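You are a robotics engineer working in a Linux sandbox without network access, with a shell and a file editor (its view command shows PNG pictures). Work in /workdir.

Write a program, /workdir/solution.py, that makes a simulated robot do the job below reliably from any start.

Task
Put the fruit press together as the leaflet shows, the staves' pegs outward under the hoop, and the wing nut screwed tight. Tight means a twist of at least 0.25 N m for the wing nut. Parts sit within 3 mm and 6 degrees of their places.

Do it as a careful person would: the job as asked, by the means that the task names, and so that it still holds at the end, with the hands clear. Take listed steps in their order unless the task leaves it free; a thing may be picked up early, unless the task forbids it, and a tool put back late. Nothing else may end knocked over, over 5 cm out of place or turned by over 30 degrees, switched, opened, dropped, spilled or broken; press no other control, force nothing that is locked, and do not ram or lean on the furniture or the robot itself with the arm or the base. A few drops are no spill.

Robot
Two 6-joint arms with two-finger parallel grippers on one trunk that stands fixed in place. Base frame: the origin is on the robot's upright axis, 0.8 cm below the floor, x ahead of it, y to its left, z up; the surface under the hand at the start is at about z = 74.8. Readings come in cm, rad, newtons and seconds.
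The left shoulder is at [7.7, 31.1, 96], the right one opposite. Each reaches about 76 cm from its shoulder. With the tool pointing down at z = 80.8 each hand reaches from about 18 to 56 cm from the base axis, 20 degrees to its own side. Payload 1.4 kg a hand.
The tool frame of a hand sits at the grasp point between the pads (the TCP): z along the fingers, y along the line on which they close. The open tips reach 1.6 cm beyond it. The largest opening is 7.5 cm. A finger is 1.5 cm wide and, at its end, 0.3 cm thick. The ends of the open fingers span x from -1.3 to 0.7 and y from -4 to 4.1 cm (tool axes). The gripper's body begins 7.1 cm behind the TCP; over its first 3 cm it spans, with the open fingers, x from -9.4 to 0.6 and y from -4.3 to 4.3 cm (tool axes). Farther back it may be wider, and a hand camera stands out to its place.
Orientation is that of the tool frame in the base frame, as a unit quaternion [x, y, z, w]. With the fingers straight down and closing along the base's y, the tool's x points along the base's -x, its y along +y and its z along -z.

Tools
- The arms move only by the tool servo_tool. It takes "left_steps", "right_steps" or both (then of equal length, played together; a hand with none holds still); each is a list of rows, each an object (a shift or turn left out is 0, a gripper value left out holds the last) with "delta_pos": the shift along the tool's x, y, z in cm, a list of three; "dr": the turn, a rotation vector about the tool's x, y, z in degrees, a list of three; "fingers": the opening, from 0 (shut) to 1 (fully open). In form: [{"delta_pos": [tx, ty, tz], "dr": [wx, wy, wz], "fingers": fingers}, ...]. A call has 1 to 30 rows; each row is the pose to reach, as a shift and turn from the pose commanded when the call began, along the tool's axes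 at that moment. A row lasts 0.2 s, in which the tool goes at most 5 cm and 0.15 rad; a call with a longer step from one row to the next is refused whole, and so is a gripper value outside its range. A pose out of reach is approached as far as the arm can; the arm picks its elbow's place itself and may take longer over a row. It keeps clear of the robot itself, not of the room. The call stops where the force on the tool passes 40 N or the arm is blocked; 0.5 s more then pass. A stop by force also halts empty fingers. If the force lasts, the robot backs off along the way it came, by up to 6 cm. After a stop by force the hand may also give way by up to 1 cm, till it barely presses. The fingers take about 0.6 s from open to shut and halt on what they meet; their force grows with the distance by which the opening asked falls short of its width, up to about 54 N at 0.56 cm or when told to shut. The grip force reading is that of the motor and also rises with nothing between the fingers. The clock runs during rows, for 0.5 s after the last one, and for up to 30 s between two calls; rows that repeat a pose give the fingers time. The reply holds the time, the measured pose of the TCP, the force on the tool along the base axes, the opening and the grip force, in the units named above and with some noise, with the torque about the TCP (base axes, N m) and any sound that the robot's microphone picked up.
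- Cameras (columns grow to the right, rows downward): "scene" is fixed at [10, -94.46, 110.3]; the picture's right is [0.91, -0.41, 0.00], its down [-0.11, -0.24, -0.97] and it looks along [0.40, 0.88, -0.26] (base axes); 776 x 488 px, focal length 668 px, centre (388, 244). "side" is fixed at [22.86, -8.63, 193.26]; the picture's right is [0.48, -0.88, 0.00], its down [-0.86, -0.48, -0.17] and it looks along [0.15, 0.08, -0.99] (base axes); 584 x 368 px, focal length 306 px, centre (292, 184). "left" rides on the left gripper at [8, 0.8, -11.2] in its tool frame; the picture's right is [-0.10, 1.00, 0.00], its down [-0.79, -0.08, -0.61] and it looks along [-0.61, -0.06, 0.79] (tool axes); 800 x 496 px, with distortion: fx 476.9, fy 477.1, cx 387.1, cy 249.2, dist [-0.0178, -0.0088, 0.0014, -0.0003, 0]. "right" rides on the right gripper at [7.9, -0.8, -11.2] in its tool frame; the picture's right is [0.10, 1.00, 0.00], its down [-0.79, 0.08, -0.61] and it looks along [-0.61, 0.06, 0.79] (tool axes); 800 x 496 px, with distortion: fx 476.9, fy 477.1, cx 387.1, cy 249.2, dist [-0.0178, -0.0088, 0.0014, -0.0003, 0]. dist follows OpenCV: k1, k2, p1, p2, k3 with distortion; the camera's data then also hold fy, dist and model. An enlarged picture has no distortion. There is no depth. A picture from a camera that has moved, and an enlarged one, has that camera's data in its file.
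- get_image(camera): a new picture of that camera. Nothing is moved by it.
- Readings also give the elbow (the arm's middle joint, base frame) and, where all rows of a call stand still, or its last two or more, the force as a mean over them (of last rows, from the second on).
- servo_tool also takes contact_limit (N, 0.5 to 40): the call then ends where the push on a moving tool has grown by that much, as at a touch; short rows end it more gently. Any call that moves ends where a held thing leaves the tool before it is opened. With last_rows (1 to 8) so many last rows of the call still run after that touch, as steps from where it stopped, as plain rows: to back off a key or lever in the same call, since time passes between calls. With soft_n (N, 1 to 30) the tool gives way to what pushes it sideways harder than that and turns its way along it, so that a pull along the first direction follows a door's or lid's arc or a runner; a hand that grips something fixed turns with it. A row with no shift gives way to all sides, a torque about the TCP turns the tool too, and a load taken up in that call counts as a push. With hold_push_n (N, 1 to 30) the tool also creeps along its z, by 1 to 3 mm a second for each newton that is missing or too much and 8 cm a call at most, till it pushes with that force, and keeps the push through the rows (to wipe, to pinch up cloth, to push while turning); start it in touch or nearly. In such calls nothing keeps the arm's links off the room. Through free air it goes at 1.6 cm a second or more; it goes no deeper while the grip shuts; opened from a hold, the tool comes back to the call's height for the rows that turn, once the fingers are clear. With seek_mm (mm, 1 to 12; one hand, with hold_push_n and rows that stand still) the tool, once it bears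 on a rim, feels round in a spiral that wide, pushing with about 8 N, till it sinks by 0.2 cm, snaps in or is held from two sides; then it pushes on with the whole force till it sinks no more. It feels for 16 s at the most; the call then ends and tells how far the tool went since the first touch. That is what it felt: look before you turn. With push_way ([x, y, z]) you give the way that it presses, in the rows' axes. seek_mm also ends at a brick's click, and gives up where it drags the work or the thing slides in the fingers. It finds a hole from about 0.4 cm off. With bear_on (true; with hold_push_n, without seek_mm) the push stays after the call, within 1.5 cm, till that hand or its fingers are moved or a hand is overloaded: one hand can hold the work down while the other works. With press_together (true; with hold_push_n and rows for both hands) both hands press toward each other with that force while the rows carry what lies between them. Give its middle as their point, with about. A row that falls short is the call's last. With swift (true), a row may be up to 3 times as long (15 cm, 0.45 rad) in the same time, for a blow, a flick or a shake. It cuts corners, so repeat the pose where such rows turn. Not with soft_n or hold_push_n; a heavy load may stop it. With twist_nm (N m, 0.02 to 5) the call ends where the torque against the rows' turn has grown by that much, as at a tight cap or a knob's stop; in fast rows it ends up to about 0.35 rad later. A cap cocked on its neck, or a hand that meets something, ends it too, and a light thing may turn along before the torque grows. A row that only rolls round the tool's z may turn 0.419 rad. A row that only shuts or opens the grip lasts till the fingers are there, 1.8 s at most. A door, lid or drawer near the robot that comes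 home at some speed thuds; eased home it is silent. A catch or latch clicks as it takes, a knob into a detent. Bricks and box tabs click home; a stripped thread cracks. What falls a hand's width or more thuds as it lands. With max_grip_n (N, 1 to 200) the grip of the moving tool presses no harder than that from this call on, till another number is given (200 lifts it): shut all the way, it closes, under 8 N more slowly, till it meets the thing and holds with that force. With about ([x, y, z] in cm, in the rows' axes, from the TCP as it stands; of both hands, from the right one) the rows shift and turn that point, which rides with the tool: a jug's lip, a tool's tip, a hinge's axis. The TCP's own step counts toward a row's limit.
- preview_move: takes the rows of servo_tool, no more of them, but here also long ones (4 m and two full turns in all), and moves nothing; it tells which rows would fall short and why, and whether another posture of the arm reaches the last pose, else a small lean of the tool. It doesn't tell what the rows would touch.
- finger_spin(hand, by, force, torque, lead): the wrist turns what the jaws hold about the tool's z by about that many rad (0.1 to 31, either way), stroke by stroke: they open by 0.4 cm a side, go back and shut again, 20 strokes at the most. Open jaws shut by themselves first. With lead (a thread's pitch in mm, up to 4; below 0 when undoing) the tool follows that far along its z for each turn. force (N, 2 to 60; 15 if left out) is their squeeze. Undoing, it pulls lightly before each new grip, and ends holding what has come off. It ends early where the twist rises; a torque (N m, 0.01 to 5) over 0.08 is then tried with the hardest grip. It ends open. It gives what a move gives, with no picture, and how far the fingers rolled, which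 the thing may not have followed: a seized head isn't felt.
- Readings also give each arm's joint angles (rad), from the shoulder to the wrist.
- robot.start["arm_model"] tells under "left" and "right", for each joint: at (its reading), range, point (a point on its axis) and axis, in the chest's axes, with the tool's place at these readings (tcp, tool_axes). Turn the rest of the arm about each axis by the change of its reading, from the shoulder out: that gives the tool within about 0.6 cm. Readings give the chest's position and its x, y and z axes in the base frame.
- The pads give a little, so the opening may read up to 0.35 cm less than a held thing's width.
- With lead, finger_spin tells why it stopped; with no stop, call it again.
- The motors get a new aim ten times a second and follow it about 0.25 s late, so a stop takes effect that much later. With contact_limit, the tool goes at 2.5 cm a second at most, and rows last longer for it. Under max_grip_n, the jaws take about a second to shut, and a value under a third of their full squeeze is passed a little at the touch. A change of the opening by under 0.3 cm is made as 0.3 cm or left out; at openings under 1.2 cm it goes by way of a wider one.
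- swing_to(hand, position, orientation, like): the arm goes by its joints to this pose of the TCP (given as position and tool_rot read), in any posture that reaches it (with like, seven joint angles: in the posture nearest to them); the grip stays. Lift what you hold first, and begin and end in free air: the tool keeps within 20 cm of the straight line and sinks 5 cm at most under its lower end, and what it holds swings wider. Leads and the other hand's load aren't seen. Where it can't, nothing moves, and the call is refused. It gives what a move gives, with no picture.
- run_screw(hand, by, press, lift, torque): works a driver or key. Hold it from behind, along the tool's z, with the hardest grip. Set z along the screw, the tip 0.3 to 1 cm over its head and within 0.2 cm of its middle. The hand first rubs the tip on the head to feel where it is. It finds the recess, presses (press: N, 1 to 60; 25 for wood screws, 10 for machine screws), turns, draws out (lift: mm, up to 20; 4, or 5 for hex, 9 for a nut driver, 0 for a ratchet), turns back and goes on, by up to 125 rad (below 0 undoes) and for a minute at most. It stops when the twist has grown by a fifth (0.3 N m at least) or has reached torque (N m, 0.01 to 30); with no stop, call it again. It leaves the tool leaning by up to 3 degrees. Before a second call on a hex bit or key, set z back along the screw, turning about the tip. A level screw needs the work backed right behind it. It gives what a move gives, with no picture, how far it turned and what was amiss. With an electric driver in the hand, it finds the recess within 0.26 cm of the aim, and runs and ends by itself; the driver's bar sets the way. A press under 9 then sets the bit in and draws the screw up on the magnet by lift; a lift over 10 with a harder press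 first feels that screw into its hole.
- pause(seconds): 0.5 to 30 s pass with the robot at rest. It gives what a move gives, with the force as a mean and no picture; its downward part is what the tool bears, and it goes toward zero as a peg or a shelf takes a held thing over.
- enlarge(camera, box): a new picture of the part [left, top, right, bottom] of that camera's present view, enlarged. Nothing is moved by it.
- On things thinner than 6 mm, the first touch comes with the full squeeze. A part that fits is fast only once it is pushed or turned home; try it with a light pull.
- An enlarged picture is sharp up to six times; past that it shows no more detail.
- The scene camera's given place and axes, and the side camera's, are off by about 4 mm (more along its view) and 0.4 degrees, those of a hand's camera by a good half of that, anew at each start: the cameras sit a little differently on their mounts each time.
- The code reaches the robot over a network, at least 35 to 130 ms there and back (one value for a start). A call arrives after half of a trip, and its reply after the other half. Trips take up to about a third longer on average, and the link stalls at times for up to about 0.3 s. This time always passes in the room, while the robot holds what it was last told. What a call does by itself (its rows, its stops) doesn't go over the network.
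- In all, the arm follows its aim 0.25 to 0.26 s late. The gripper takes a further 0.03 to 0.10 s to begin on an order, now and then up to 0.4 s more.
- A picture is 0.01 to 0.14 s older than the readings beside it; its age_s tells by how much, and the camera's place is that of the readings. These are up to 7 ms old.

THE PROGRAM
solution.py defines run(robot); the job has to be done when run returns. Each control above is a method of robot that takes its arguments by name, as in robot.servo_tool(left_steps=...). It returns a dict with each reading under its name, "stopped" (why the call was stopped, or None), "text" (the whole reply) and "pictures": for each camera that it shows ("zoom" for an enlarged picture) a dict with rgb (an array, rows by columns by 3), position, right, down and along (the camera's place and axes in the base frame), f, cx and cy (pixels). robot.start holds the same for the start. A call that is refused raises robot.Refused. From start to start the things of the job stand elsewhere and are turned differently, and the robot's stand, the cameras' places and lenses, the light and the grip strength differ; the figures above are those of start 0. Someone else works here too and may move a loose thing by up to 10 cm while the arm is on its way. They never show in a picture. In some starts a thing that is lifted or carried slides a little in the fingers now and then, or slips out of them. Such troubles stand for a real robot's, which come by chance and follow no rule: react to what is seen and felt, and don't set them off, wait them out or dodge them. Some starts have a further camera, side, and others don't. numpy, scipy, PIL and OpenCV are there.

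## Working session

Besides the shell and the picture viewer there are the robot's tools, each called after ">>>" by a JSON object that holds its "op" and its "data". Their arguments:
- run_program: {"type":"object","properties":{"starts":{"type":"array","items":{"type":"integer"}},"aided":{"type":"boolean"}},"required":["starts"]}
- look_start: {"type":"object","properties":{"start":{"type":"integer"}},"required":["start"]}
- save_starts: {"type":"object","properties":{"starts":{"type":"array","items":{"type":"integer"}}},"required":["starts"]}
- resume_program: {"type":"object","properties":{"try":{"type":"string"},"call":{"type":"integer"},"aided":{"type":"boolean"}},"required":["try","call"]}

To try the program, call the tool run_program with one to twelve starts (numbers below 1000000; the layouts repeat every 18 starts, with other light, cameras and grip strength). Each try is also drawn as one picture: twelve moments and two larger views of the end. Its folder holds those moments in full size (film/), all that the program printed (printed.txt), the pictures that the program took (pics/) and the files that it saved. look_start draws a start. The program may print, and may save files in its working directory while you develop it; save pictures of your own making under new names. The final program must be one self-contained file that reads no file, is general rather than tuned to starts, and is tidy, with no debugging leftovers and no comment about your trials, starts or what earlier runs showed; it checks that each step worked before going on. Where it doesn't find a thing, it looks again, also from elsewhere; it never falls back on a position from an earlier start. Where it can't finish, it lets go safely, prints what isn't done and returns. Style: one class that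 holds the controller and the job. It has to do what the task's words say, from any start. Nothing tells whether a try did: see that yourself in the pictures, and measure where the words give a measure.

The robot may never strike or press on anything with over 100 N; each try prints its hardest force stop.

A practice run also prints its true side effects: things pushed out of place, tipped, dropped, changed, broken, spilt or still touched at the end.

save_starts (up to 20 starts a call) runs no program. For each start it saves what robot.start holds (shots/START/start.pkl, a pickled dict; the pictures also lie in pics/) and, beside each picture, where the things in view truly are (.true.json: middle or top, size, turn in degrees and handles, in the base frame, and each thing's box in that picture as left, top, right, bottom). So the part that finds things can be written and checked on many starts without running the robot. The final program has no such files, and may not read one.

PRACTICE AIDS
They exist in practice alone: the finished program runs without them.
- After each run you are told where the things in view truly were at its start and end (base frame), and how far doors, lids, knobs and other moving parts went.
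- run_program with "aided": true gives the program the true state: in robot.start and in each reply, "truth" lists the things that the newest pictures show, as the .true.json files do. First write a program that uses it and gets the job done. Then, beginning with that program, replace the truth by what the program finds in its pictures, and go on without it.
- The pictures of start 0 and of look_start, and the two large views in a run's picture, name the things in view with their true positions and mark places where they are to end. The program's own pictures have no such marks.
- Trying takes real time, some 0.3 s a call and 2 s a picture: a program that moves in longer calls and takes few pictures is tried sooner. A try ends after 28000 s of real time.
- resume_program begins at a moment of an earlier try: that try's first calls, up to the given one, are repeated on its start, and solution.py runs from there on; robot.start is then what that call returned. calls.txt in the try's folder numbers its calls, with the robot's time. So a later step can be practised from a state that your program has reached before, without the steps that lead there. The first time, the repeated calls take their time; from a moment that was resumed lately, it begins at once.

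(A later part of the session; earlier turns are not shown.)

```bash
cd /workdir && cat src/h_find.py src/i_plan.py
```

```text
    # ------------------------------------------------------------ finding

    def prepare(self, views, *left_out):
        """Draws into views all that is known, so that a search attends to the rest."""
        known = [thing for thing in self.known()
                 if not among(thing, left_out) and not among(thing.parent, left_out)]
        for view in views:
            view.drawing = render(view, view.robot + known, blank(view))

    def laden(self, kind):
        """A kind as it now looks: the pan with the parts that ride in it."""
        riders = [part for part in self.things if part.parent is self.pan and not part.lost]
        return altered(kind, riders=riders) if kind is PAN else kind

    def likely_poses(self, kind, views, stances, count):
        """Where the colours in prepared views speak for a kind, in one of some stances."""
        top = np.nanmin([np.max([apply(stance, kind.outline)[:, 2] for stance in stances]) + 1, 16])
        volume = volume_of(kind.stuff, views, self.table > -12, top)
        return guesses_for(kind, volume, stances, count)

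    def guesses(self, kind, views, frames, spread):
        """Fits of a kind that begin at some frames, each to the views that show it best."""
        guesses = []
        for frame in frames:
            near = [guess.views for guess in guesses if apart(guess.pose, frame)[0] < 3]
            near.append(best_views(SimpleNamespace(kind=kind, pose=frame), views, 5))
            guesses.append(try_out(self.laden(kind), frame, near[0], np.diag(spread)))
        return sorted(guesses, key=lambda guess: -guess.merit)

    def search(self, kind, views, anyhow=False):
        """Looks in views for the lost things of a kind, upright on the table or lying anyhow."""
        lost = [thing for thing in self.of_kind(kind) if thing.lost]
        if not lost:
            return
        self.prepare(views)
        wanted, stances = len(lost), turned_round(kind.rests[:None if anyhow else 1], kind.size)
        guesses = self.guesses(kind, views, self.likely_poses(kind, views, stances, 3 * wanted + 6),
                               [0.7, 0.7, 0.3, 0.02, 0.02, min(0.25, 1.2 / kind.size)])
        if anyhow:
            hunches = [thing.pose @ turn(angle) for thing in lost if thing.parent
                       for angle in circle(16 if kind is NUT else 2)]
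            guesses += self.guesses(kind, views, hunches, 1.5 * DROP + SHIFT * (0, 0, 0, 0, 0, 3))
            frames = self.likely_poses(kind, views, ANYHOW, 3 * wanted + 20)
            frames += [thing.pose for thing in lost]
            guesses += [altered(guess, merit=0.85 * guess.merit)
                        for guess in self.guesses(kind, views, frames, [0.6] * 3 + [0.15] * 3)]
        for guess in sorted(guesses, key=lambda guess: -guess.merit):
            self.note("  guess", kind.name, guess.pose[:3, 3].round(1), round(heading(guess.pose[:, 0]) / DEG), guess.pose[2, :3].round(1), round(guess.support, 2), round(guess.merit, 2), guess.spread[3, 3], level=2) if lost and guess.support > 0.45 else None  # DEV
            if lost and 0.38 < guess.support < 0.7 and self.has_room(guess):
                guess = try_around(guess.kind, guess.pose, guess.views, guess.spread)
                self.note("  guess better", kind.name, guess.pose[:3, 3].round(1), round(heading(guess.pose[:, 0]) / DEG), guess.pose[2, :3].round(1), round(guess.support, 2), round(guess.merit, 2), level=2)  # DEV
            if lost and guess.support > FOUND and guess.merit > 0.08 and self.has_room(guess):
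                thing = lost.pop(np.argmin([apart(thing.pose, guess.pose)[0] for thing in lost]))
                self.attach(thing, self.pan if self.in_pan(guess) else None, guess.pose,
                            guess.spread.diagonal() / 2)
                thing.lost, thing.peg = False, 0
                thing.support = guess.support, guess.merit  # DEV
        if len(lost) < wanted:
            self.refresh()
            self.search(kind, views, anyhow)

    def doubled(self, thing):
        return any(other is not thing and not other.lost and apart(thing.pose, other.pose)[0] < 1.8
                   for other in self.of_kind(thing.kind))

    def has_room(self, guess):
        others = self.scenery(*self.arms)
        sunk = apply(guess.pose, guess.kind.outline)[:, 2].min() < -0.8
        return not (sunk or self.doubled(guess) or any(overlaps(guess, other) for other in others))

    def turns_of(self, thing, views, count):
        """Fits of a thing turned to some directions, beginning with its present one."""
        self.prepare(views, thing)
        views = best_views(thing, views, 8 // count + 5)
        spread = np.diag([0.3, 0.3, 0.2, 0.02, 0.02, 0.15])
        return [try_out(self.laden(thing.kind), thing.pose @ turn(angle), views, spread)
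                for angle in circle(count)]

    def check_spout(self, views):
        """Tells from views which way the pan's spout points."""
        pan, best = self.pan, max(self.turns_of(self.pan, views, 16), key=lambda guess: guess.merit)
        pan.local = pan.local @ turn(heading((inverse(pan.pose) @ best.pose)[:, 0]))
        self.loosen(pan, [0, 0, 0, 0, 0, 0.05])
        self.refresh()

    def check_peg(self, stave, views):
        """Weighs up on which side views show a stave's peg, and corrects its pose if need be."""
        own, other = self.turns_of(stave, views, 2)
        stave.peg = min(stave.peg, 1) + own.peg - other.peg
        self.note("  peg", round(own.peg, 2), round(other.peg, 2), round(stave.peg, 2), level=int(stave.peg > 0))  # DEV
        if stave.peg < 0:
            stave.local, stave.peg = stave.local @ turn(np.pi), -stave.peg
            self.refresh()

    def find_fingers(self, arm, view):
        """Learns from the fingers' outline how a camera sits on its hand."""
        edges = visible_edges(view, self.draw(view), arm)
        keep = ~edges.own.all(1) & (edges.points[:, 2] > -4.6)
        fit = self.match(view, arm, altered(edges, **{
            key: getattr(edges, key)[keep] for key in ("points", "across", "stuffs", "own")}))
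        self.note("  fingers", arm.name, round(fit.support, 2), arm.camera.local[:3, 3].round(2), level=2)  # DEV
        if fit.support > FOUND:
            self.learn(fit)

    def find_pan(self, view):
        """Finds the pan in a view, however far off it was thought to be. Tells if it is known."""
        pan = self.pan
        self.observe(view)
        if not pan.lost and (not pan.fit or pan.fit.support > 0.65):
            return True
        self.prepare([view], pan)
        frames = self.likely_poses(PAN, [view], turned_round(PAN.rests, 5), 9)
        guesses = self.guesses(PAN, [view], frames, [1, 1, 0.7, 0.05, 0.05, 0.25])[:2]
        guesses = [try_around(guess.kind, guess.pose, [view], guess.spread) for guess in guesses]
        guess = max(guesses, key=lambda guess: guess.merit, default=None)
        self.note("  pan guess", guess and (guess.pose[:3, 3].round(1), round(guess.support, 2)), pan.pose[:3, 3].round(1))  # DEV
        if guess and guess.support > FOUND:
            if pan.lost:
                place = pose(guess.pose[:3, 3] * (1, 1, 0))
                self.attach(pan, None, place, [3, 3, 0.01, 0.001, 0.001, 0])
                pan.lost = False
            self.take_over(view, guess.pose)
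            self.observe(view)
        return not pan.lost

    def take_over(self, view, frame):
        """Learns that a view shows the pan at frame: the camera is off, or the pan has moved."""
        pan, rough = self.pan, np.diag([4.0] * 3 + [0] * 3)
        step = np.r_[frame[:3, 3] - pan.pose[:3, 3], 0, 0, 0]
        doubt, _ = self.against(pan, view.camera)
        if step @ np.linalg.solve(np.eye(6) + rough @ doubt, rough @ step) > 12:
            self.loosen(pan, [5, 5, 0, 0, 0, 0])
        pan.local = pan.local @ turn((heading((inverse(pan.pose) @ frame)[:, 0]) + np.pi / 8)
                                     % (np.pi / 4) - np.pi / 8)
        self.loosen(pan, [0, 0, 0, 0, 0, 0.15])
        doubt, ties = self.against(pan, view.camera)
        self.learn(SimpleNamespace(information=rough, pull=rough @ step, doubt=doubt, ties=ties))

    def pan_moved(self):
        """Follows the pan with the cameras in the room. Tells whether it has been moved."""
        place = self.pan.pose
        for view in self.from_outside([place[:3, 3]]):
            self.find_pan(view)
        return apart(self.pan.pose, place)[0] > 1.5

    def circle_round(self, arm, point, count):
        """Views of a point from several postures, one after the other."""
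        self.park(self.other(arm))
        earlier = []
        for _ in range(count):
            yield self.look(arm, point, earlier)
            earlier.append(arm.joints)

    def sweep(self, arm, earlier=()):
        """Views of an arm's half of the table, each of what the views before it show least."""
        self.park(self.other(arm))
        spots = SPOTS + 4 * UP
        ahead, aside, _ = np.moveaxis(spots - self.middle, -1, 0)
        wanted = (np.abs(ahead + 2) < 24) & (np.abs(arm.side * aside + 30) < 30)
        wanted = 4.0 * wanted * (spots[..., 0] > 16)
        for _ in range(12):
            self.prepare(earlier)
            wanted = np.maximum(wanted - sum(in_sight(view, spots)[1] for view in earlier), 0)
            lack = ndimage.gaussian_filter(wanted ** 2, 6 / CELL, mode="constant")
            if lack.max() < 0.5:
                break
            spot = spots.reshape(-1, 3)[lack.argmax()]
            wanted -= 0.5 * (length(spots - spot) < 8)
            earlier = [self.look(arm, spot + self.chance.uniform(-2, 2, 3), [arm.joints])]
            self.note("  sweep", arm.name, spot[:2].round(), lack.max().round(1), level=2)  # DEV
            yield from earlier

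    def from_outside(self, points):
        """Views of points by the cameras that stand in the room."""
        for name in sorted(self.cameras.keys() - {arm.name for arm in self.arms}):
            yield from filter(None, (self.close_up(name, point, 32) for point in points))

    def observed(self, views):
        result = []
        for view in views:
            self.observe(view)
            result.append(view)
        return result

    def review(self, views):
        """Goes over views again, for the sake of the things that were found in them."""
        now = self.reply
        for view in views:
            self.read(view.reply)
            self.observe(view)
        self.read(now)

    def overview(self):
        for arm in self.arms:
            self.park(arm)
        return self.observed(self.from_outside([self.middle + (0, y, 4) for y in (0, -32, 32)]))

    def survey(self):
        """Learns the arms' errors on the pan, then finds all other things."""
        pan, start = self.pan, self.robot.start["pictures"]
        for arm in self.arms:
            self.find_fingers(arm, self.view_of(arm.name, start[arm.name]))
        first = (self.view_of(name, start[name]) for name in ("scene", "side") if name in start)
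        if not any(map(self.find_pan, itertools.chain(first, *map(self.sweep, self.arms)))):
            raise Stuck("the pan can't be found")
        self.middle, views = pan.pose[:3, 3], []
        self.space = self.middle + FIRST_SPACE
        for arm in self.arms[::-1]:
            for view in self.circle_round(arm, apply(pan.pose, UP * 4), 5):
                if self.pan_moved():
                    views.clear()
                self.find_fingers(arm, view)
                self.find_pan(view)
                if not views:
                    self.check_spout([view])
                views.append(view)
        for arm in self.arms:
            views += self.observed(self.sweep(arm, views))
        views += self.overview()
        self.check_spout(views)
        self.review(views)
        self.prepare(views)
        self.table = table_top(views)
        self.keep("survey", views)  # DEV
        for kind in (RACK, LEAFLET, STAVE, DRILLED, BLOCK, PLATE, HOOP, DISC, NUT, RACK):
            self.search(kind, views)
        self.review(views)
        for stave in self.of_kind(STAVE):
            self.check_peg(stave, views)
        edges = SPOTS[0, self.table[cell_of(self.middle)[0]] > -1, 1]
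        self.space[0, 1:] = min(self.space[0, 1], *edges), -0.4
        self.space[1, 1] = max(self.space[1, 1], *edges)

    def find_lost(self):
        """Finds the parts that aren't where they were thought. Tells whether there were any."""
        parts = [thing for thing in self.things if len(thing.kind.grips.gaps)]
        for part in parts:
            steady = part.parent is None or part.parent is self.pan and not self.pan.unseen
            part.lost |= steady and (part.unseen > 1 + bool(part.parent) or self.doubled(part))
        lost = [part for part in parts if part.lost]
        for part in lost:
            if part.lost:
                self.find_again(part)
        return bool(lost)

    def find_again(self, thing):
        """Looks for a lost part around its last place, then from elsewhere and all over."""
        kind, arm = thing.kind, self.nearer_arm(thing.pose)
        point, views = thing.pose[:3, 3] * (1, 1, 0.3), []
        self.note("LOOK FOR", kind.name, point.round(), thing.unseen, level=0)  # DEV
        tours = [self.circle_round(arm, point, 3), self.circle_round(self.other(arm), point, 2)]
        for tour in tours * bool(point.any()) + [self.sweep(arm), self.sweep(self.other(arm))]:
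            views += self.observed(tour) + self.observed(self.from_outside([point]))
            self.keep("look", views)  # DEV
            sought = [part for part in self.of_kind(kind) if part.lost]
            self.search(kind, views, anyhow=kind is not PAN)
            for part in sought:
                if not part.lost:
                    self.review(best_views(part, views, 4))
                    if kind is STAVE:
                        self.check_peg(part, views)
                    elif kind is PAN:
                        self.check_spout(views)
            if not thing.lost:
                self.note("  found", thing.pose[:3, 3].round(1), thing.pose[2, :3].round(2), np.round(thing.support, 2), level=0)  # DEV
                return
        raise Stuck(f"a {kind.name} can't be found")

    # ------------------------------------------------------------ planning a carry

    def reach_costs(self, arm, sites, grips):
        """For each site (a part's last poses on its way there) and grip, how awkward that is."""
        low = np.einsum("sj,gjc->sgc", sites[:, -1, 2], grips.tools @ HAND_CORNERS.T).min(2)
        slant = 1 + sites[:, -1, 2] @ grips.tools[:, :, 2].T
        liked = 0.36 if grips is PAN.grips else 0
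        costs = grips.costs + 4 * np.abs(slant - liked)
        costs[(low <= 0) | (slant >= 1.05)] = np.inf
        for frames in (inverse(arm.base.pose) @ sites).swapaxes(0, 1):
            site, grip = np.nonzero(np.isfinite(costs))
            joints = backward(arm.chain, frames[site] @ grips.tools[grip]) - arm.offsets.local
            room = slack(arm.chain, joints)
            strain = 7 * np.maximum(0.18 - room, 0) + joints ** 2 @ (0.17, 0, 0, 0, 0, 0.05)
            costs[site, grip] += np.where(room > 0.05, strain, np.inf)
        return costs

    def openings(self, arm, thing, site, tools, gap, obstacles):
        """For grips of a part at a site, the jaws' best opening and the room that it leaves."""
        part = SimpleNamespace(kind=thing.kind, pose=site[-1])
        empty = np.array([drawn_back(site[-1] @ tools, distance) for distance in (0, 1.5, HOVER)])
        empty, laden = (self.postures(arm, frames).reshape(-1, 6)
                        for frames in (empty, site[:, None] @ tools))
        carrying = self.clearance(arm, laden, gap - 0.2, obstacles).reshape(-1, len(tools)).min(0)
        gaps = np.minimum(gap + np.array([0.7, 1.3, 2.4]), FULL_GAP)
        rooms = np.array([self.clearance(arm, empty, opening, obstacles + [part])
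                          .reshape(-1, len(tools)).min(0) for opening in gaps])
        best = (rooms + 0.03 * gaps[:, None]).argmax(0)
        return gaps[best], np.minimum(rooms.max(0), carrying)

    def crowding(self, arm, thing, site, reachable, obstacles):
        """For the grips that are in reach at a site, the cost of what stands in their way."""
        grips, costs = thing.kind.grips, np.zeros(len(reachable))
        for gap in set(grips.gaps[reachable]):
            chosen = reachable & (grips.gaps == gap)
            room = self.openings(arm, thing, site, grips.tools[chosen], gap, obstacles)[1]
            costs[chosen] = np.where(room > 0.1, 4 * np.maximum(0.9 - room, 0) ** 2, np.inf)
        return costs

    def free_sites(self, thing, keep_off=(), rests=None):
        """Sites on the table where a part can be put down for a while, the roomiest first."""
        kind, sites = thing.kind, []
        cells = 3 * np.argwhere(self.table[::3, ::3, None] > 1 + kind.size)
        spots = (CORNER + CELL * cells) * (1, 1, 0)
        room = self.table[cell_of(spots)[:2]]
        for other in [*self.scenery(thing, *self.arms), *keep_off]:
            for height in (0.5, 3):
                points = apply(inverse(other.pose), spots + height * UP)
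                room = np.minimum(room, distance_to(other.kind.blocks, points))
        near, far = np.sort([length(spots - self.foot(arm)) for arm in self.arms], 0)
        aside = np.maximum(np.abs(spots[:, 1] - self.middle[1]) - 38, 0)
        handy, shared = 20 - 0.15 * np.abs(near - 33) - 0.3 * aside, 70 - 0.6 * far
        for k, rest in enumerate(rests or (kind.rests[:1] if upright(thing) else kind.rests)):
            spare = room - length(apply(rest, kind.outline)[:, :2]).max()
            for liking, count in ((handy, 5 if k else 15), (shared, 2 if k else 5)):
                worth = (np.minimum(spare, 6) + liking) * (spare > 1.5) * (near < 50 + kind.size)
                for _ in range(count):
                    if worth.any():
                        spot = spots[worth.argmax()]
                        worth *= np.interp(length(spots - spot), (5.9, 6, 40), (0, 0.88, 1))
                        sites += [over(pose(spot) @ turn(angle) @ rest) for angle in circle(12)]
        return sites

    def plan(self, thing, goals, stops, *left_out):
        """The first carry of the cheapest way to one of the goals, perhaps by some stops."""
        if not goals:
            return SimpleNamespace(cost=np.inf)
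        grips = thing.kind.grips
        starts = [over(thing.pose @ twin) for twin in thing.kind.twins]
        obstacles = self.scenery(thing, *left_out, *self.arms)
        sites = np.array(starts + goals + stops)
        costs = np.stack([self.reach_costs(arm, sites, grips) for arm in self.arms], 1)
        for hand, arm in enumerate(self.arms):
            far = length(np.array(goals)[:, -1, :3, 3] - self.foot(arm))
            if np.ptp(far) < 13:
                costs[len(starts):len(starts + goals), hand] += 0.5 * (far.max() - far)[:, None]
        costs += 2 * thing.fumbled * self.chance.random(costs.shape[1:])
        checked = set()
        while len(checked) < 160:
            total, steps = cheapest_chain(costs.reshape(len(sites), -1), len(starts), len(goals))
            steps = [(site, *divmod(choice, len(grips.gaps))) for site, choice in steps]
            unchecked = {step[:2] for step in steps} - checked
            if not unchecked:
                break
            for site, hand in unchecked:
                extra = self.crowding(self.arms[hand], thing, sites[site],
                                      np.isfinite(costs[site, hand]), obstacles)
                extra[np.isfinite(extra)] *= site < len(starts + goals)
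                costs[site, hand] += extra
            checked |= unchecked
        if unchecked or not steps:
            return SimpleNamespace(cost=np.inf)
        (start, hand, grip), (end, _, _) = steps[:2]
        text = [(self.arms[h].name[0], sites[s][-1][:2, 3].round(0).tolist(), round(np.arccos(-(sites[s][-1] @ grips.tools[g])[2, 2].clip(-1, 1)) / DEG), float(grips.gaps[g])) for s, h, g in steps]  # DEV
        return SimpleNamespace(arm=self.arms[hand], thing=thing, twin=thing.kind.twins[start],
                               text=text,  # DEV
                               grip=grips.tools[grip], gap=grips.gaps[grip], site=sites[end],
                               goal=end - len(starts) if len(steps) == 2 else None, cost=total)

    def best_carry(self, things, goals):
        """The carry that best gets one of some parts toward one of the goals."""
        carries = [self.plan(thing, goals, []) for thing in things]
        for thing in things:
            if min(carry.cost for carry in carries) > 2.5 * CARRY_COST:
                carries.append(self.plan(thing, goals, self.free_sites(thing)))
        carry = min(carries, key=lambda carry: carry.cost)
        if np.isinf(carry.cost):
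            return None
        self.note("plan", carry.thing.kind.name, round(carry.cost, 1), carry.text)  # DEV
        return carry
```

```bash
cd /workdir && cat src/j_hands.py
```

```text
    # ------------------------------------------------------------ handling

    def opening(self, arm, thing, grip, gap):
        return self.openings(arm, thing, over(thing.pose), grip[None], gap,
                             self.scenery(thing, *self.arms))[0][0]

    def settle(self, arm, tool, point, tolerance, tries=5):
        """Corrects the arm until a point (tool axes) is where it would be with this tool pose."""
        for _ in range(tries):
            miss = apply(arm.pose, point) - apply(tool, point)
            self.note("   settle", miss.round(2), round(apart(arm.pose, tool)[1] / DEG, 1), level=2)  # DEV
            if length(miss * (1, 1, 0.6)) < tolerance and apart(arm.pose, tool)[1] < 0.03:
                return True
            if not self.follow(arm, self.line(arm, tool), pace=0.5):
                break
        return False

    def watch(self, arm, thing, spread, helpers=False):
        """Looks at a part that may have moved by about so much. Tells whether it was seen."""
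        about = PAD if thing is arm.load else None
        self.loosen(thing, spread, about)
        names = [self.other(arm).name, "scene"] * helpers
        views = [self.picture(arm.name)]
        views += [self.close_up(name, thing.pose[:3, 3], 24) for name in names]
        views, fits = [view for view in views if view], []
        for view in views:
            self.observe(view, thing)
            fits += [thing.fit] * bool(thing.fit)
        self.note("  watch", thing.kind.name, np.round([(f.support, f.weight) for f in fits], 2).tolist(), level=2)  # DEV
        weight = sum(fit.weight for fit in fits) + 1e-3
        support = sum(fit.support * fit.weight for fit in fits) / weight
        seen = support > 0.62 or self.refit(thing, views, 4 * np.array(spread), about, support)
        if seen and thing.kind is STAVE and thing is not arm.load:
            self.check_peg(thing, views)
        return seen

    def refit(self, thing, views, spread, about, support):
        """Tries whether a thing that fits badly stands somewhat otherwise than thought."""
        shifts = np.diag(spread) if about is None else lever(thing.local[:3, 3] - about) * spread
        shifts = thing.slopes[:, thing.slot] @ shifts
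        self.prepare(views, thing)
        best = try_around(thing.kind, thing.pose, views, shifts)
        self.note("  refit", thing.kind.name, round(support, 2), round(best.support, 2), (difference(best.pose, thing.pose) * [1, 1, 1, 57, 57, 57]).round(1), level=1)  # DEV
        if best.support > max(FOUND, support + 0.05):
            self.attach(thing, thing.parent, best.pose, 0.25 * spread)
            for view in views:
                self.observe(view, thing)
        return max(support, best.support) > FOUND

    def close_on(self, carry):
        """Shuts the jaws about a part. Gives the tool's aim, or None if it didn't get there."""
        arm, thing = carry.arm, carry.thing
        thing.local, thing.fumbled = thing.local @ carry.twin, thing.fumbled + 1
        self.refresh()
        hover = self.postures(arm, drawn_back(thing.pose @ carry.grip, HOVER))
        if not self.approach(arm, hover, gap=FULL_GAP):
            return None
        expected = thing.pose
        if not self.watch(arm, thing, SHIFT) and thing.fumbled < 3:
            thing.lost = True
            return None
        if np.dot(apart(thing.pose, expected), (1, 1.5)) > 1.7:
            return None
        tool = thing.pose @ carry.grip
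        self.follow(arm, self.line(arm, drawn_back(tool, 3.2), tool), pace=0.3,
                    gap=self.opening(arm, thing, carry.grip, carry.gap))
        self.settle(arm, tool, PAD, 0.15, 3)
        self.set_gap(arm, 0)
        self.note("  gripped", arm.gap, carry.gap, self.reply[arm.name + "_grasp_force"], level=2)  # DEV
        return tool

    def take(self, carry):
        """Takes hold of a part. Tells whether the hand has it."""
        arm, thing, tool = carry.arm, carry.thing, self.close_on(carry)
        if tool is None:
            return False
        if abs(arm.gap + 0.1 - carry.gap) > 0.4:
            self.set_gap(arm, carry.gap + 1.5)
            self.follow(arm, self.line(arm, drawn_back(tool, HOVER)), pace=0.4)
            self.note("MISSED", thing.kind.name, level=0)  # DEV
            thing.lost = not self.watch(arm, thing, SHIFT + DROP)
            return False
        slip = difference(inverse(tool) @ arm.pose, np.eye(4)) * (1, 0, 1, 0, 1, 0)
        held = arm.pose @ inverse(carry.grip @ nudged(np.eye(4), slip))
        self.attach(thing, arm, held, np.zeros(6))
        self.loosen(thing, [0.15, 0.08, 0.15, 0.015, 0.03, 0.02], PAD)
        arm.load, thing.fumbled = thing, 0
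        return True

    def holding(self, arm, carry):
        """Tells whether the part is still in the jaws; if not, it has to be looked for."""
        if arm.load and arm.gap < carry.gap - 0.55:
            self.note("SLIPPED", arm.load.kind.name, arm.load.pose[:3, 3].round(1), level=0)  # DEV
            self.attach(arm.load, None, arm.load.pose, np.ones(6))
            arm.load.lost, arm.load = True, None
        return arm.load is not None

    def bring(self, arm, frames, **options):
        """Moves the held part through poses."""
        return self.follow(arm, self.line(arm, *(frames @ inverse(arm.load.local))), **options)

    def release(self, carry, parent):
        """Lets go, draws back and looks how the part stands."""
        arm, thing = carry.arm, carry.thing
        self.relax(arm)
        opening = self.opening(arm, thing, inverse(thing.local), carry.gap)
        self.attach(thing, parent, thing.pose, DROP / 2)
        arm.load = None
        self.set_gap(arm, opening)
        self.follow(arm, self.line(arm, drawn_back(arm.pose, HOVER)), pace=0.35)
        for part in self.things:
            if part.parent is parent is self.pan:
                self.loosen(part, DROP / 5)
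                part.leeway = min(part.leeway + 0.07, 1.05)
        thing.lost = not self.watch(arm, thing, DROP, parent is not None)

    def fetch(self, carry):
        """Picks a part up and brings it over its site. Tells whether it is there, in the hand."""
        arm, thing = carry.arm, carry.thing
        if not self.take(carry):
            return False
        before = thing.local  # DEV
        self.follow(arm, self.line(arm, raised(arm.pose, self.lift_for(thing))), pace=0.4, rest=0)
        arrived = False
        for _ in range(4):
            if not self.holding(arm, carry):
                return False
            self.watch(arm, thing, SLIDE)
            self.note("  in hand", (difference(thing.local, before) * [1, 1, 1, 57, 57, 57]).round(2))  # DEV
            if arrived:
                break
            arrived = self.approach(arm, self.postures(arm, carry.site[0] @ inverse(thing.local)))
        if self.pan.unseen:
            self.watch(arm, thing, SLIDE / 2, helpers=True)
        if self.pan.unseen > 1:
            self.find_lost()
        elif arrived:
            return True
        self.put_aside(arm)
        return False

    def lift_for(self, thing):
        """How far a part has to rise before it is free to travel."""
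        x, y, z = (inverse(self.pan.pose) @ thing.pose)[:3, 3]
        return max(HOVER, SPINDLE_TOP + 3.5 - z) if np.hypot(x, y) < 1 else HOVER

    def in_the_way(self, thing, moves):
        """The things that a thing would come close to if it slid through these moves."""
        def close(other):
            points = moved(inverse(moves @ thing.pose)[:, None] @ other.pose, other.kind.outline)
            return distance_to(thing.kind.blocks, points).min() < (1.5 if other.kind.mass else 0.5)

        return [other for other in self.known()
                if other is not thing and other.parent is None and close(other)]

    def can_slide(self, thing, moves):
        """Tells whether a part on the table has a free way and stays well on the table."""
        inside_edge = self.table[cell_of((moves[-1] @ thing.pose)[:3, 3])[:2]]
        return inside_edge > 6 and not self.in_the_way(thing, moves[1:])

    def finger_path(self, arm, thing, push):
        """The postures that lead the shut fingers' tip along a push, or None."""
        away = unit((thing.pose[:3, 3] - self.foot(arm)) * (1, 1, 0))
        tips = [push.tips[0] + 5 * UP - 2 * away, *push.tips, push.tips[-1] + 5 * UP - 2 * away]
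        hands = [turn(heading(away) + swerve) @ turn(np.pi - slant, Y) @ raised(turn(roll), -1.5)
                 for swerve in (-0.3, 0, 0.3) for slant in np.arange(0, 1.3, 0.1)
                 for roll in circle(12)]
        paths = self.postures(arm, np.array([[pose(tip) @ hand for tip in tips] for hand in hands]))
        options, others = [], self.scenery(thing, *self.arms)
        for path in paths[slack(arm.chain, paths).min(1) > 0.04]:
            before, after = (self.clearance(arm, path, 0, [altered(thing, pose=frame)])
                             for frame in (thing.pose, push.moves[-1] @ thing.pose))
            if min(before[:2].min(), self.clearance(arm, path, 0, others).min()) > 0.4:
                height = (self.tools(arm, path[2]) @ HAND_CORNERS[2:].T)[2].min()
                options.append((before[2] + after[-3] + 0.05 * height, path))
        return max(options, key=lambda option: option[0])[1] if options else None

    def poke(self, arm, thing, push, path):
        """Does a push along a path of postures. Tells whether the part was there for it."""
        expected = thing.pose
        if not self.approach(arm, path[0], gap=FULL_GAP):
            return False
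        thing.lost = not self.watch(arm, thing, SHIFT, thing.parent is self.pan)
        if thing.lost or apart(thing.pose, expected)[0] > 0.5:
            return False
        self.set_gap(arm, 0.1)
        for part, force in ((path[1:3], 0), (path[2:-2], 1), (path[-2:], 0)):
            arm.force = force * push.force
            done = self.follow(arm, part, pace=0.2, free=False, contact_limit=22)
            self.note("  poked", (arm.pose - self.tools(arm, part[-1]))[:3, 3].round(2), self.reply[arm.name + "_contact_force"])  # DEV
            if not done or apart(arm.pose, self.tools(arm, part[-1]))[0] > 2:
                arm.force = np.zeros(3)
                self.follow(arm, self.line(arm, raised(arm.pose, HOVER)), pace=0.3, free=False)
                break
        return True

    def tow(self, thing):
        """Pinches the near end of a part that no proper grip reaches, and draws it nearer."""
        arm = self.nearer_arm(thing.pose)
        toward = unit((self.foot(arm) - thing.pose[:3, 3]) * (1, 1, 0))
        stand_in = altered(thing, kind=altered(thing.kind, grips=end_grips(thing, toward),
                                               twins=thing.kind.twins[:1]))
        for distance, swerve in itertools.product((11, 7, 4), (0, -0.4, 0.4, -0.8, 0.8)):
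            moves = sliding(distance * rot(swerve * UP) @ toward)
            carry = self.plan(stand_in, [moves[1::2] @ thing.pose], [], thing)
            if np.isfinite(carry.cost) and self.can_slide(thing, moves):
                break
        else:
            return False
        self.note("tow", thing.kind.name, round(carry.cost, 1), carry.text, level=0)  # DEV
        arm = carry.arm
        if self.close_on(altered(carry, thing=thing)) is not None:
            path = self.line(arm, raised(moves[-1] @ arm.pose, 0.1))
            self.follow(arm, path, pace=0.25, free=False)
            self.attach(thing, None, moves[-1] @ thing.pose, SHIFT)
            self.set_gap(arm, FULL_GAP)
            self.follow(arm, self.line(arm, raised(arm.pose, HOVER)), pace=0.35)
            self.step_back(arm, thing)
        return True

    def step_back(self, arm, thing):
        """Leaves a part that has been pushed about, so that it can be looked for."""
        self.go_to_best(arm, *self.viewpoints(arm, thing.pose[:3, 3], (33, 39)), gap=FULL_GAP)
        thing.lost = True

    def nudge(self, thing):
        """Pushes a part that no hand can grip, so that it comes to lie better."""
        arm, expected = self.nearer_arm(thing.pose), thing.pose
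        away = unit((expected[:3, 3] - self.foot(arm)) * (1, 1, 0))
        pushes = [*pulls(thing, -away)]
        if not (among(thing.kind, (DISC, PLATE)) and upright(thing)):
            pushes += swivels(thing)

        def awkwardness(push):
            frame = pose(2 * away) @ push.moves[-1] @ expected
            sites = np.array([over(frame @ twin) for twin in thing.kind.twins])
            return (min(self.reach_costs(arm, sites, thing.kind.grips).min(), 9)
                    + 0.15 * abs(length(frame[:3, 3] - self.foot(arm)) - 41)
                    + 0.6 * length(push.force) + max(thing.fumbled - 3, 0) * self.chance.random())

        thing.fumbled += 1
        for push in sorted(pushes, key=awkwardness):
            path = self.finger_path(arm, thing, push) if self.can_slide(thing, push.moves) else None
            if path is not None:
                break
        else:
            raise Stuck(f"no hand can get the {thing.kind.name} to its place")
        self.note("nudge", thing.kind.name, difference(push.moves[-1] @ expected, expected).round(1), path[2].round(2), level=0)  # DEV
        if self.poke(arm, thing, push, path):
            self.attach(thing, None, push.moves[-1] @ thing.pose, SHIFT)
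            self.step_back(arm, thing)

    def put_down(self, carry):
        arm, goal = carry.arm, carry.site[-1]
        self.bring(arm, np.array([raised(goal, 0.8)]), pace=0.35, rest=0)
        self.bring(arm, np.array([raised(goal, -0.3)]), pace=0.15, free=False)
        self.release(carry, None)

    def put_aside(self, arm):
        """Puts what a hand holds on a free spot of the table, at worst as it hangs in the jaws."""
        thing = arm.load
        self.note("PUT ASIDE", thing.kind.name, level=0)  # DEV
        grips = SimpleNamespace(tools=inverse(thing.local)[None], costs=np.zeros(1))
        lowest = max(apply(thing.local, thing.kind.outline)[:, 2].max(), 2)
        obstacles = self.scenery(thing, *self.arms)
        for rests in (None, [raised(FLIPS[0] @ thing.local, lowest)]):
            sites = np.reshape(self.free_sites(thing, rests=rests), (-1, 3, 4, 4))
            costs = self.reach_costs(arm, sites, grips)[:, 0]
            for site in sites[np.argsort(costs)[:np.isfinite(costs).sum()]]:
                if self.openings(arm, thing, site, grips.tools, arm.gap, obstacles)[1] > 0 \
                        and self.approach(arm, self.postures(arm, site[0] @ grips.tools[0])):
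                    thing.fumbled += 1
                    self.put_down(
                        SimpleNamespace(arm=arm, thing=thing, site=site, gap=arm.gap + 0.1))
                    return
        raise Stuck(f"there is no free way for the {thing.kind.name}")

    def nearest(self, thing, seat):
        """The pose of a part in a seat, the way round in which it now is."""
        frames = self.pan.pose @ seat.local @ thing.kind.twins
        return frames[apart(frames, thing.pose)[1].argmin()]

    def offset(self, thing, seat):
        """The step from a seat to a part, in the pan's axes."""
        return difference(*(inverse(self.pan.pose) @ [thing.pose, self.nearest(thing, seat)]))

    def press_home(self, arm, seat):
        """Pushes the held part down from the mouth of its seat. Tells how far it is short."""
        for push in (0, 3, 6):
            arm.force = -push * UP
            self.bring(arm, raised(self.nearest(arm.load, seat), -0.35)[None], pace=0.2, free=False)
            self.note("  down", push, (self.offset(arm.load, seat) * [1, 1, 1, 57, 57, 57]).round(2), self.reply[arm.name + "_contact_force"])  # DEV
            short = self.offset(arm.load, seat)[2]
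            if short < 0.2:
                break
        arm.force = np.zeros(3)
        return short

    def centre_hoop(self, arm):
        """Shifts the held hoop on the pegs until it lets the staves stand straight."""
        hoop, seat = arm.load, HOOP_SEATS[0]
        for _ in range(4):
            for stave in self.of_kind(STAVE):
                self.loosen(stave, [0, 0, 0, 0.02, 0.02, 0], apply(stave.local, -4.5 * UP))
            self.watch(arm, hoop, SLIDE / 2, helpers=True)
            self.note("  centre", (self.offset(hoop, seat) * [1, 1, 1, 57, 57, 57]).round(2), self.reply[arm.name + "_contact_force"])  # DEV
            shift = (self.nearest(hoop, seat) - hoop.pose)[:3, 3] * (1, 1, 0)
            if length(shift) < 0.11:
                break
            self.settle(arm, pose(1.3 * shift) @ arm.pose, PAD, 0.08, 3)

    def insert(self, carry, seat):
        """Lowers the held part into its seat, anew where it lands on a rim. Tells if it is in."""
        arm, thing = carry.arm, carry.thing
        aim = np.zeros(3)

        def at(height):
            return self.pan.pose @ pose(aim + height * UP) @ seat.local

        site = self.site_of(seat, self.pan.pose)
        self.bring(arm, np.array([site[1], at(seat.depth + 0.6)]), pace=0.3)
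        for attempt in range(10):
            if not self.holding(arm, carry):
                return False
            self.watch(arm, thing, SLIDE / 2, helpers=True)
            if attempt:
                self.bring(arm, np.array([at(seat.depth + 0.9)]), pace=0.3)
            tip = apply(thing.local, -UP * thing.kind.rests[0][2, 3])
            self.settle(arm, at(seat.depth + 0.4) @ inverse(thing.local), tip, 0.08, 4)
            hover = self.offset(thing, seat)  # DEV
            self.bring(arm, np.array([at(seat.depth - 0.9)]), pace=0.12, free=False)
            miss = self.offset(thing, seat)[:3]
            self.note("  try", attempt, "aim", aim[:2].round(2), "hover", hover[:3].round(2), "->", (self.offset(thing, seat) * [1, 1, 1, 57, 57, 57]).round(2), self.reply[arm.name + "_contact_force"])  # DEV
            if miss[2] < seat.depth - 0.4 and self.press_home(arm, seat) < seat.drop:
                if seat.kind is HOOP:
                    self.centre_hoop(arm)
                return True
            aim = (0.4 * (aim - miss) + 0.015 * attempt * self.chance.normal(size=3)) * (1, 1, 0)
        self.bring(arm, site[1::-1], pace=0.3)
        if self.holding(arm, carry):
            self.put_aside(arm)
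        return False
```

```bash
cd /workdir && cat src/k_job.py src/z_run.py; cat build res virt_all
```

```text
    # ------------------------------------------------------------ the steps

    def sits(self, thing, seat, lenience=1):
        """Tells whether a part is in a seat; one just put there is judged strictly."""
        step = self.offset(thing, seat) / thing.leeway / lenience
        return not thing.lost and length(step[:3]) < 0.3 and length(step[3:]) < 6 * DEG

    def unseated(self, seats, lenience=1):
        return [part for part in self.of_kind(seats[0].kind)
                if not any(self.sits(part, seat, lenience) for seat in seats)]

    def in_pan(self, thing):
        return length((thing.pose - self.pan.pose)[:2, 3]) < 10 and thing.pose[2, 3] > FLOOR

    def site_of(self, seat, pan):
        lowest = seat.local[2, 3] - seat.kind.rests[0][2, 3]
        height = seat.depth if any(seat.entry) else SPINDLE_TOP - lowest + 0.4
        site = over(pan @ seat.local, seat.entry, height + 1.2)
        if seat.kind is NUT:
            site[0] = site[0] @ turn(-FIRST_STROKE)
        return site

    def deliver(self, parts, goals):
        """Does the next carry of one of some parts. Gives it, if the part now hangs over a goal."""
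        if self.find_lost():
            return None
        carry = self.best_carry(parts, goals)
        if not carry:
            self.free_up(parts[self.chance.integers(len(parts))], goals)
        elif self.fetch(carry):
            if carry.goal is not None:
                return carry
            self.put_down(carry)
        return None

    def clear_away(self, thing, frames):
        """Does the next carry that gets a part well away from some places."""
        zones = [SimpleNamespace(pose=frame, kind=altered(PAN, blocks=[column(15, both(20))]))
                 for frame in frames]
        carry = self.deliver([thing], self.free_sites(thing, zones) or self.free_sites(thing))
        if carry:
            self.put_down(carry)

    def stand_up(self, thing):
        """Sets a fallen part down aslant, so that it tips upright. Tells whether a hand can."""
        if upright(thing) or not thing.kind.leanings:
            return False
        carry = self.best_carry([thing], self.free_sites(thing, rests=thing.kind.leanings))
        if carry and self.fetch(carry):
            self.put_down(carry)
            thing.lost = True
        return bool(carry)

    def free_up(self, thing, goals):
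        """For a part that can't be taken as it stands: clears a neighbour away, or moves it."""
        if self.stand_up(thing):
            return
        for other in self.known():
            near = 0 < apart(other.pose, thing.pose)[0] < 25
            if near and other.kind.mass and other.parent is None:
                other.lost = True
                helps = self.best_carry([thing], goals)
                other.lost = False
                if helps and self.best_carry([other], self.free_sites(other)):
                    self.clear_away(other, [thing.pose, self.pan.pose])
                    return
        far = length(thing.pose[:3, 3] - self.foot(self.nearer_arm(thing.pose))) > 46
        if not (far and self.tow(thing)):
            self.nudge(thing)

    def mend_hoop(self):
        """Rights a hoop that is on the staves, but off centre or above the pegs. Tells if so."""
        hoop, seat = self.of_kind(HOOP)[0], HOOP_SEATS[0]
        *aside, height = self.offset(hoop, seat)[:3]
        if length(aside) > 1.2 or not -0.5 < height < 2.1 or hoop.mended > 8:
            return False
        if self.unseated(STAVE_SEATS, 3):
            return False
        if length(aside) > 0.17 + 0.01 * hoop.mended:
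            carry = self.plan(hoop, [over(self.nearest(hoop, seat))], [])
            if np.isfinite(carry.cost) and self.take(carry):
                self.centre_hoop(carry.arm)
                self.release(carry, self.pan)
        elif height > 0.1 + 0.02 * hoop.mended or not self.sits(hoop, seat):
            self.press_down(hoop)
        else:
            return False
        self.note("mended hoop", np.round([*aside, height], 2), (self.offset(hoop, seat) * [1, 1, 1, 57, 57, 57]).round(2), level=0)  # DEV
        hoop.mended += 1
        return True

    def press_down(self, hoop):
        """Presses on the hoop's higher lug with a fingertip."""
        push = pressing(hoop)
        for arm in sorted(self.arms, key=lambda arm: length(push.tips[0] - self.foot(arm))):
            path = self.finger_path(arm, hoop, push)
            if path is not None and self.poke(arm, hoop, push, path):
                self.set_gap(arm, FULL_GAP)
                hoop.lost = not self.watch(arm, hoop, DROP, helpers=True)
                return

    def install(self, seats):
        """Does the next carry that gets the parts of a kind into their seats."""
        parts, loose = self.of_kind(seats[0].kind), self.unseated(seats)
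        free = [seat for seat in seats if not any(self.sits(part, seat) for part in parts)]
        carry = self.deliver([*filter(self.in_pan, loose)] or loose,
                             [self.site_of(seat, self.pan.pose) for seat in free])
        if carry and self.insert(carry, free[carry.goal]):
            self.release(carry, self.pan)
            carry.thing.mended = 0
            self.note("  LEFT", carry.thing.kind.name, (self.offset(carry.thing, free[carry.goal]) * [1, 1, 1, 57, 57, 57]).round(2))  # DEV

    def build_up(self):
        """Does the leaflet's steps in order. If one comes undone, the later parts go out again."""
        tries = np.zeros(len(LEAFLET_STEPS))
        while True:
            self.find_lost()
            if self.mend_hoop():
                continue
            step = next((k for k, seats in enumerate(LEAFLET_STEPS) if self.unseated(seats)), None)
            if step is None:
                return
            kinds = [seats[0].kind for seats in LEAFLET_STEPS[step:]]
            if not tries[step]: self.keep("before " + kinds[0].name)  # DEV
            tries[step] += 1
            if tries[step] > 15 + 5 * len(self.of_kind(kinds[0])):
                raise Stuck(f"a {kinds[0].name} won't go into its place")
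            later = [part for kind in kinds[1:] for part in self.of_kind(kind) if self.in_pan(part)]
            if later:
                self.note("UNDO", later[-1].kind.name, "for", kinds[0].name, level=0)  # DEV
                self.clear_away(later[-1], [self.pan.pose])
            else:
                self.install(LEAFLET_STEPS[step])

    # ------------------------------------------------------------ the pan

    def seat_costs(self, seat, pans, earlier):
        """For some poses of the pan, how awkward it is to fill a seat after the earlier ones."""
        kind, grips, site = seat.kind, seat.kind.grips, self.site_of(seat, np.eye(4))
        near = pose(self.foot(self.arms[0]) + 27 * X)
        obstacles = [altered(other, pose=near @ other.local) for other in earlier]
        obstacles.append(altered(self.pan, pose=near))
        homes, best = [self.nearer_arm(part.pose) for part in self.of_kind(kind)], 25
        for twin in kind.twins:
            steep = ((site[-1] @ twin @ grips.tools)[:, 2, 2] < -0.8) & (grips.costs < 1)
            crowd = self.crowding(self.arms[0], seat, near @ site @ twin, steep, obstacles)
            usable = altered(grips, costs=np.where(steep, crowd, np.inf))
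            for arm in self.arms:
                detour = CARRY_COST * np.mean([home is not arm for home in homes])
                costs = self.reach_costs(arm, pans[:, None] @ site @ twin, usable)
                best = np.minimum(best, costs.min(1) + detour)
        return best

    def best_shift(self):
        """By how much the pan should slide so that the arms reach all its seats well."""
        steps = np.arange(-16, 17, 2)
        shifts = np.array([(x, y, 0) for x in steps[steps < 3] for y in steps], float)
        on_table = self.table[cell_of(self.pan.pose[:3, 3] + shifts)[:2]] > 11
        shifts = shifts[on_table | ~shifts.any(1)]
        pans = np.array([pose(shift + 0.5 * X) @ self.pan.pose for shift in shifts])
        costs, earlier = 6 * shifts.any(1) + 0.5 * length(shifts), []
        hands = [raised(seat.local, HOVER) @ FLIPS[0] @ pose(-PAD) for seat in NUT_SEATS]
        hands = pans[:, None] @ hands
        turns = [(slack(arm.chain, self.postures(arm, hands)) > 0.05).sum(1) for arm in self.arms]
        costs += 10 * np.maximum(7 - np.max(turns, 0), 0)
        for seats in LEAFLET_STEPS[:-1]:
            costs += sum(self.seat_costs(seat, pans, earlier) for seat in seats)
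            earlier = earlier + seats
        for k, shift in enumerate(shifts):
            if shift.any():
                costs[k] += sum(CARRY_COST if thing.kind.mass else np.inf
                                for thing in self.in_the_way(self.pan, sliding(shift)))
        self.note("pan", self.pan.pose[:2, 3].round(), "shift", shifts[costs.argmin()], costs.min().round(), costs[~shifts.any(1)].round(), level=0)  # DEV
        return shifts[costs.argmin()]

    def drag(self, carry, place):
        """Slides the pan, held by its spindle, to a place; the hand bears some of its weight."""
        arm, pan, pull = carry.arm, self.pan, 9
        first = arm.pose
        goal = first[:3, 3] + (place - pan.pose[:3, 3]) * (1, 1, 0)
        for _ in range(20):
            way = (goal - arm.pose[:3, 3]) * (1, 1, 0)
            if length(way) < 0.8:
                break
            aim = goal - unit(way) * max(length(way) - 2, 0)
            arm.force = pull * unit(way) + 7 * UP
            if not self.follow(arm, self.line(arm, pose(aim, first[:3, :3])), pace=0.4, free=False):
                break
            self.note("  drag", round(pull, 1), (arm.pose[:3, 3] - aim).round(1), round(apart(arm.pose, first)[1] / DEG), self.reply[arm.name + "_contact_force"], arm.gap)  # DEV
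            pull = np.clip(pull + 1.5 * (aim - arm.pose[:3, 3]) @ unit(way), 0, 28)
        arm.force = np.zeros(3)
        self.relax(arm)
        self.attach(pan, None, pose(pan.pose[:3, 3] * (1, 1, 0)) @ turn(heading(pan.pose[:, 0])),
                    [0.6, 0.6, 0.03, 0.002, 0.002, 0.1])
        arm.load = None
        self.set_gap(arm, 4)
        self.follow(arm, self.line(arm, raised(arm.pose, HOVER)), pace=0.4)
        views = []
        for view in self.circle_round(arm, apply(pan.pose, UP * 4), 3):
            self.find_pan(view)
            views.append(view)
        self.check_spout(views)
        self.review(views)

    def draw_pan_near(self):
        """Where the pan is too far off for the work, clears a way and draws it nearer."""
        pan, shift = self.pan, None
        for _ in range(25):
            if self.find_lost() or shift is None:
                shift = self.best_shift()
            if not shift.any():
                return
            way = np.array([pose(part * shift) @ pan.pose for part in (1 / 3, 2 / 3, 1)])
            blocking = [thing for thing in self.in_the_way(pan, sliding(shift)) if thing.kind.mass]
            carry = self.plan(pan, [way], [])
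            if not blocking and np.isinf(carry.cost):
                blocking = sorted(self.things[3:], key=lambda thing: apart(thing.pose, way[-1])[0])
            if blocking:
                self.clear_away(blocking[0], way)
            elif self.take(carry):
                self.note("drag", carry.text, level=0)  # DEV
                self.drag(carry, pan.pose[:3, 3] + shift + 0.5 * unit(shift))
                shift = None
        raise Stuck("the pan can't be drawn within reach")

    # ------------------------------------------------------------ the wing nut

    def on_spindle(self, nut, angles=(0,), rise=0.0):
        """The nut's poses set straight on the spindle, screwed on by angles and then raised."""
        local = inverse(self.pan.pose) @ nut.pose
        return np.array([self.pan.pose @ turn(heading(local[:, 0]) - angle)
                         @ pose(UP * (local[2, 3] - PITCH * angle / (2 * np.pi) + rise))
                         for angle in angles])

    def stroke(self, arm, angle, pace):
        """Screws the held nut on, with a light push. Tells whether it ran freely."""
        frames = self.on_spindle(arm.load, np.linspace(0, angle, 14)[1:], -0.2)
        done = self.bring(arm, frames, pace=pace, free=False, twist_nm=0.38)
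        self.note("  stroke", round(angle, 2), (difference(inverse(self.pan.pose) @ arm.load.pose, np.eye(4)) * [1, 1, 1, 57, 57, 57]).round(2), "J6 %.2f" % arm.joints[5], self.reply[arm.name + "_contact_force"], self.reply[arm.name + "_moment"], arm.gap)  # DEV
        return done and self.reply[arm.name + "_moment"][2] < 0.3

    def next_stroke(self, nut):
        """The grip from above with which the nut can be turned farthest."""
        angles, options = np.linspace(0, 3.5, 36), []
        from_above = np.flatnonzero(NUT.grips.tools[:, 2, 2] < -0.99)
        for arm, k in itertools.product(self.arms, from_above):
            grip = NUT.grips.tools[k]
            tools = np.array([self.on_spindle(nut, angles, rise) for rise in (0, HOVER)]) @ grip
            free = slack(arm.chain, self.postures(arm, tools)).min(0) > 0.04
            angle = min(angles[1] * np.cumprod(free).sum() - 0.3, np.pi)
            options.append(SimpleNamespace(
                arm=arm, thing=nut, twin=np.eye(4), grip=grip, gap=NUT.grips.gaps[k], angle=angle,
                cost=3 * NUT.grips.costs[k] + 0.02 * apart(arm.pose, nut.pose)[0] - angle))
        return min(options, key=lambda option: option.cost)

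    def tighten(self, arm):
        """Twists the held nut on in small steps. Tells whether it has taken the full twist."""
        axis, first = pose(arm.load.local[:3, 3]), arm.pose
        for _ in range(25):
            tool = forward(arm.chain, arm.command) @ axis @ turn(0.02) @ inverse(axis)
            command = backward(arm.chain, tool)
            if apart(arm.pose, first)[1] > 0.2 or slack(arm.chain, command[None]) < 0.01 \
                    or not self.play(arm, np.tile(command, (3, 1))):
                break
            self.note("  tighten", arm.joints[5].round(3), (arm.command - arm.joints)[5].round(3), self.reply[arm.name + "_contact_force"], self.reply[arm.name + "_moment"], arm.gap)  # DEV
            if self.reply[arm.name + "_moment"][2] > NUT_TWIST:
                return True
        return False

    def screw_nut(self):
        """Sets the nut on the spindle, runs it down by half turns and tightens it."""
        nut, pan, twists, tight = self.of_kind(NUT)[0], self.pan, 0, False
        for _ in range(60):
            self.find_lost()
            x, y, height = (inverse(pan.pose) @ nut.pose)[:3, 3]
            self.note("nut", (difference(inverse(pan.pose) @ nut.pose, np.eye(4)) * [1, 1, 1, 57, 57, 57]).round(2), tight, level=int(not tight))  # DEV
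            if tight and np.hypot(x, y) < 0.5 and height < NUT_HOME + 0.2:
                return
            twists, tight = twists + tight, False
            if twists > 3:
                break
            if np.hypot(x, y) > 0.5 or height > NUT_SEATS[0].local[2, 3] + 0.4:
                carry = self.deliver([nut], [self.site_of(seat, pan.pose) for seat in NUT_SEATS])
                if not carry or not self.insert(carry, NUT_SEATS[carry.goal]):
                    continue
                self.stroke(carry.arm, FIRST_STROKE, 0.5)
            else:
                carry = self.next_stroke(nut)
                if not self.take(carry):
                    nut.lost = False
                    continue
                if not self.stroke(carry.arm, carry.angle, 1 if height > NUT_HOME + 0.2 else 0.35):
                    tight = self.tighten(carry.arm)
            self.loosen(pan, SHIFT / 5)
            self.release(carry, pan)
        raise Stuck("the wing nut isn't screwed home")

    # ------------------------------------------------------------ the whole job

    def let_go(self):
        """Puts down what the hands hold and takes them out of the way."""
        for arm in sorted(self.arms, key=lambda arm: not arm.load):
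            try:
                if arm.load:
                    self.put_aside(arm)
                self.park(arm)
            except (Stuck, self.robot.Refused) as trouble:
                print(f"The {arm.name} hand isn't clear: {trouble}")

    def work(self):
        """Does the job. Where it gets stuck, it looks afresh for the parts and goes on."""
        stages = [self.survey, self.draw_pan_near, self.build_up, self.screw_nut]
        for _ in range(3):
            try:
                while stages:
                    stages[0]()
                    self.keep("after " + stages[0].__name__)  # DEV
                    del stages[0]
            except (Stuck, self.robot.Refused) as trouble:
                self.keep("stuck")  # DEV
                print(f"Held up: {trouble}.")
            self.let_go()
            undone = [parts for parts in map(self.unseated, LEAFLET_STEPS) if parts]
            if not stages or any(arm.load for arm in self.arms):
                break
            for part in (undone + [self.of_kind(NUT)])[0]:
                part.lost = True
        names = [parts[0].kind.name for parts in undone] + [NUT.name] * bool(stages)
        print(f"Not done: {', '.join(names)}." if names else "The press is put together and tight.")
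        self.keep("end")  # DEV


def run(robot):
    Press(robot).work()
#!/usr/bin/env python3
"""build [final | exp/file.py]"""
import sys,glob
s=''.join(open(f).read() for f in sorted(glob.glob('/workdir/src/*.py')))
if sys.argv[1:]==['final']: s=''.join(l for l in s.splitlines(True) if not l.rstrip().endswith('# DEV'))
else: s+=open('/workdir/tools/devtail.py').read()+''.join(open(f).read() for f in sys.argv[1:])
compile(s,'solution.py','exec'); open('/workdir/solution.py','w').write(s); print(s.count('\n'),'lines')
#!/bin/bash
# res folder n [exp]  |  res  (normal)
if [ -z "$1" ]; then : > /workdir/tmp/resume.txt; /workdir/build; else echo "RESUME $1 $2" > /workdir/tmp/resume.txt; /workdir/build ${3:-exp/r1.py}; fi
#!/bin/bash
F=($(ls /workdir/tmp/fd_*.pkl | sed 's/.*fd_//; s/.pkl//')); n=$((${#F[@]}/2))
./py exp/t_virt.py ${F[@]:0:$n} > tmp/o1.txt 2>&1 & ./py exp/t_virt.py ${F[@]:$n} > tmp/o2.txt 2>&1; wait; cat tmp/o1.txt tmp/o2.txt | cut -c1-420
```

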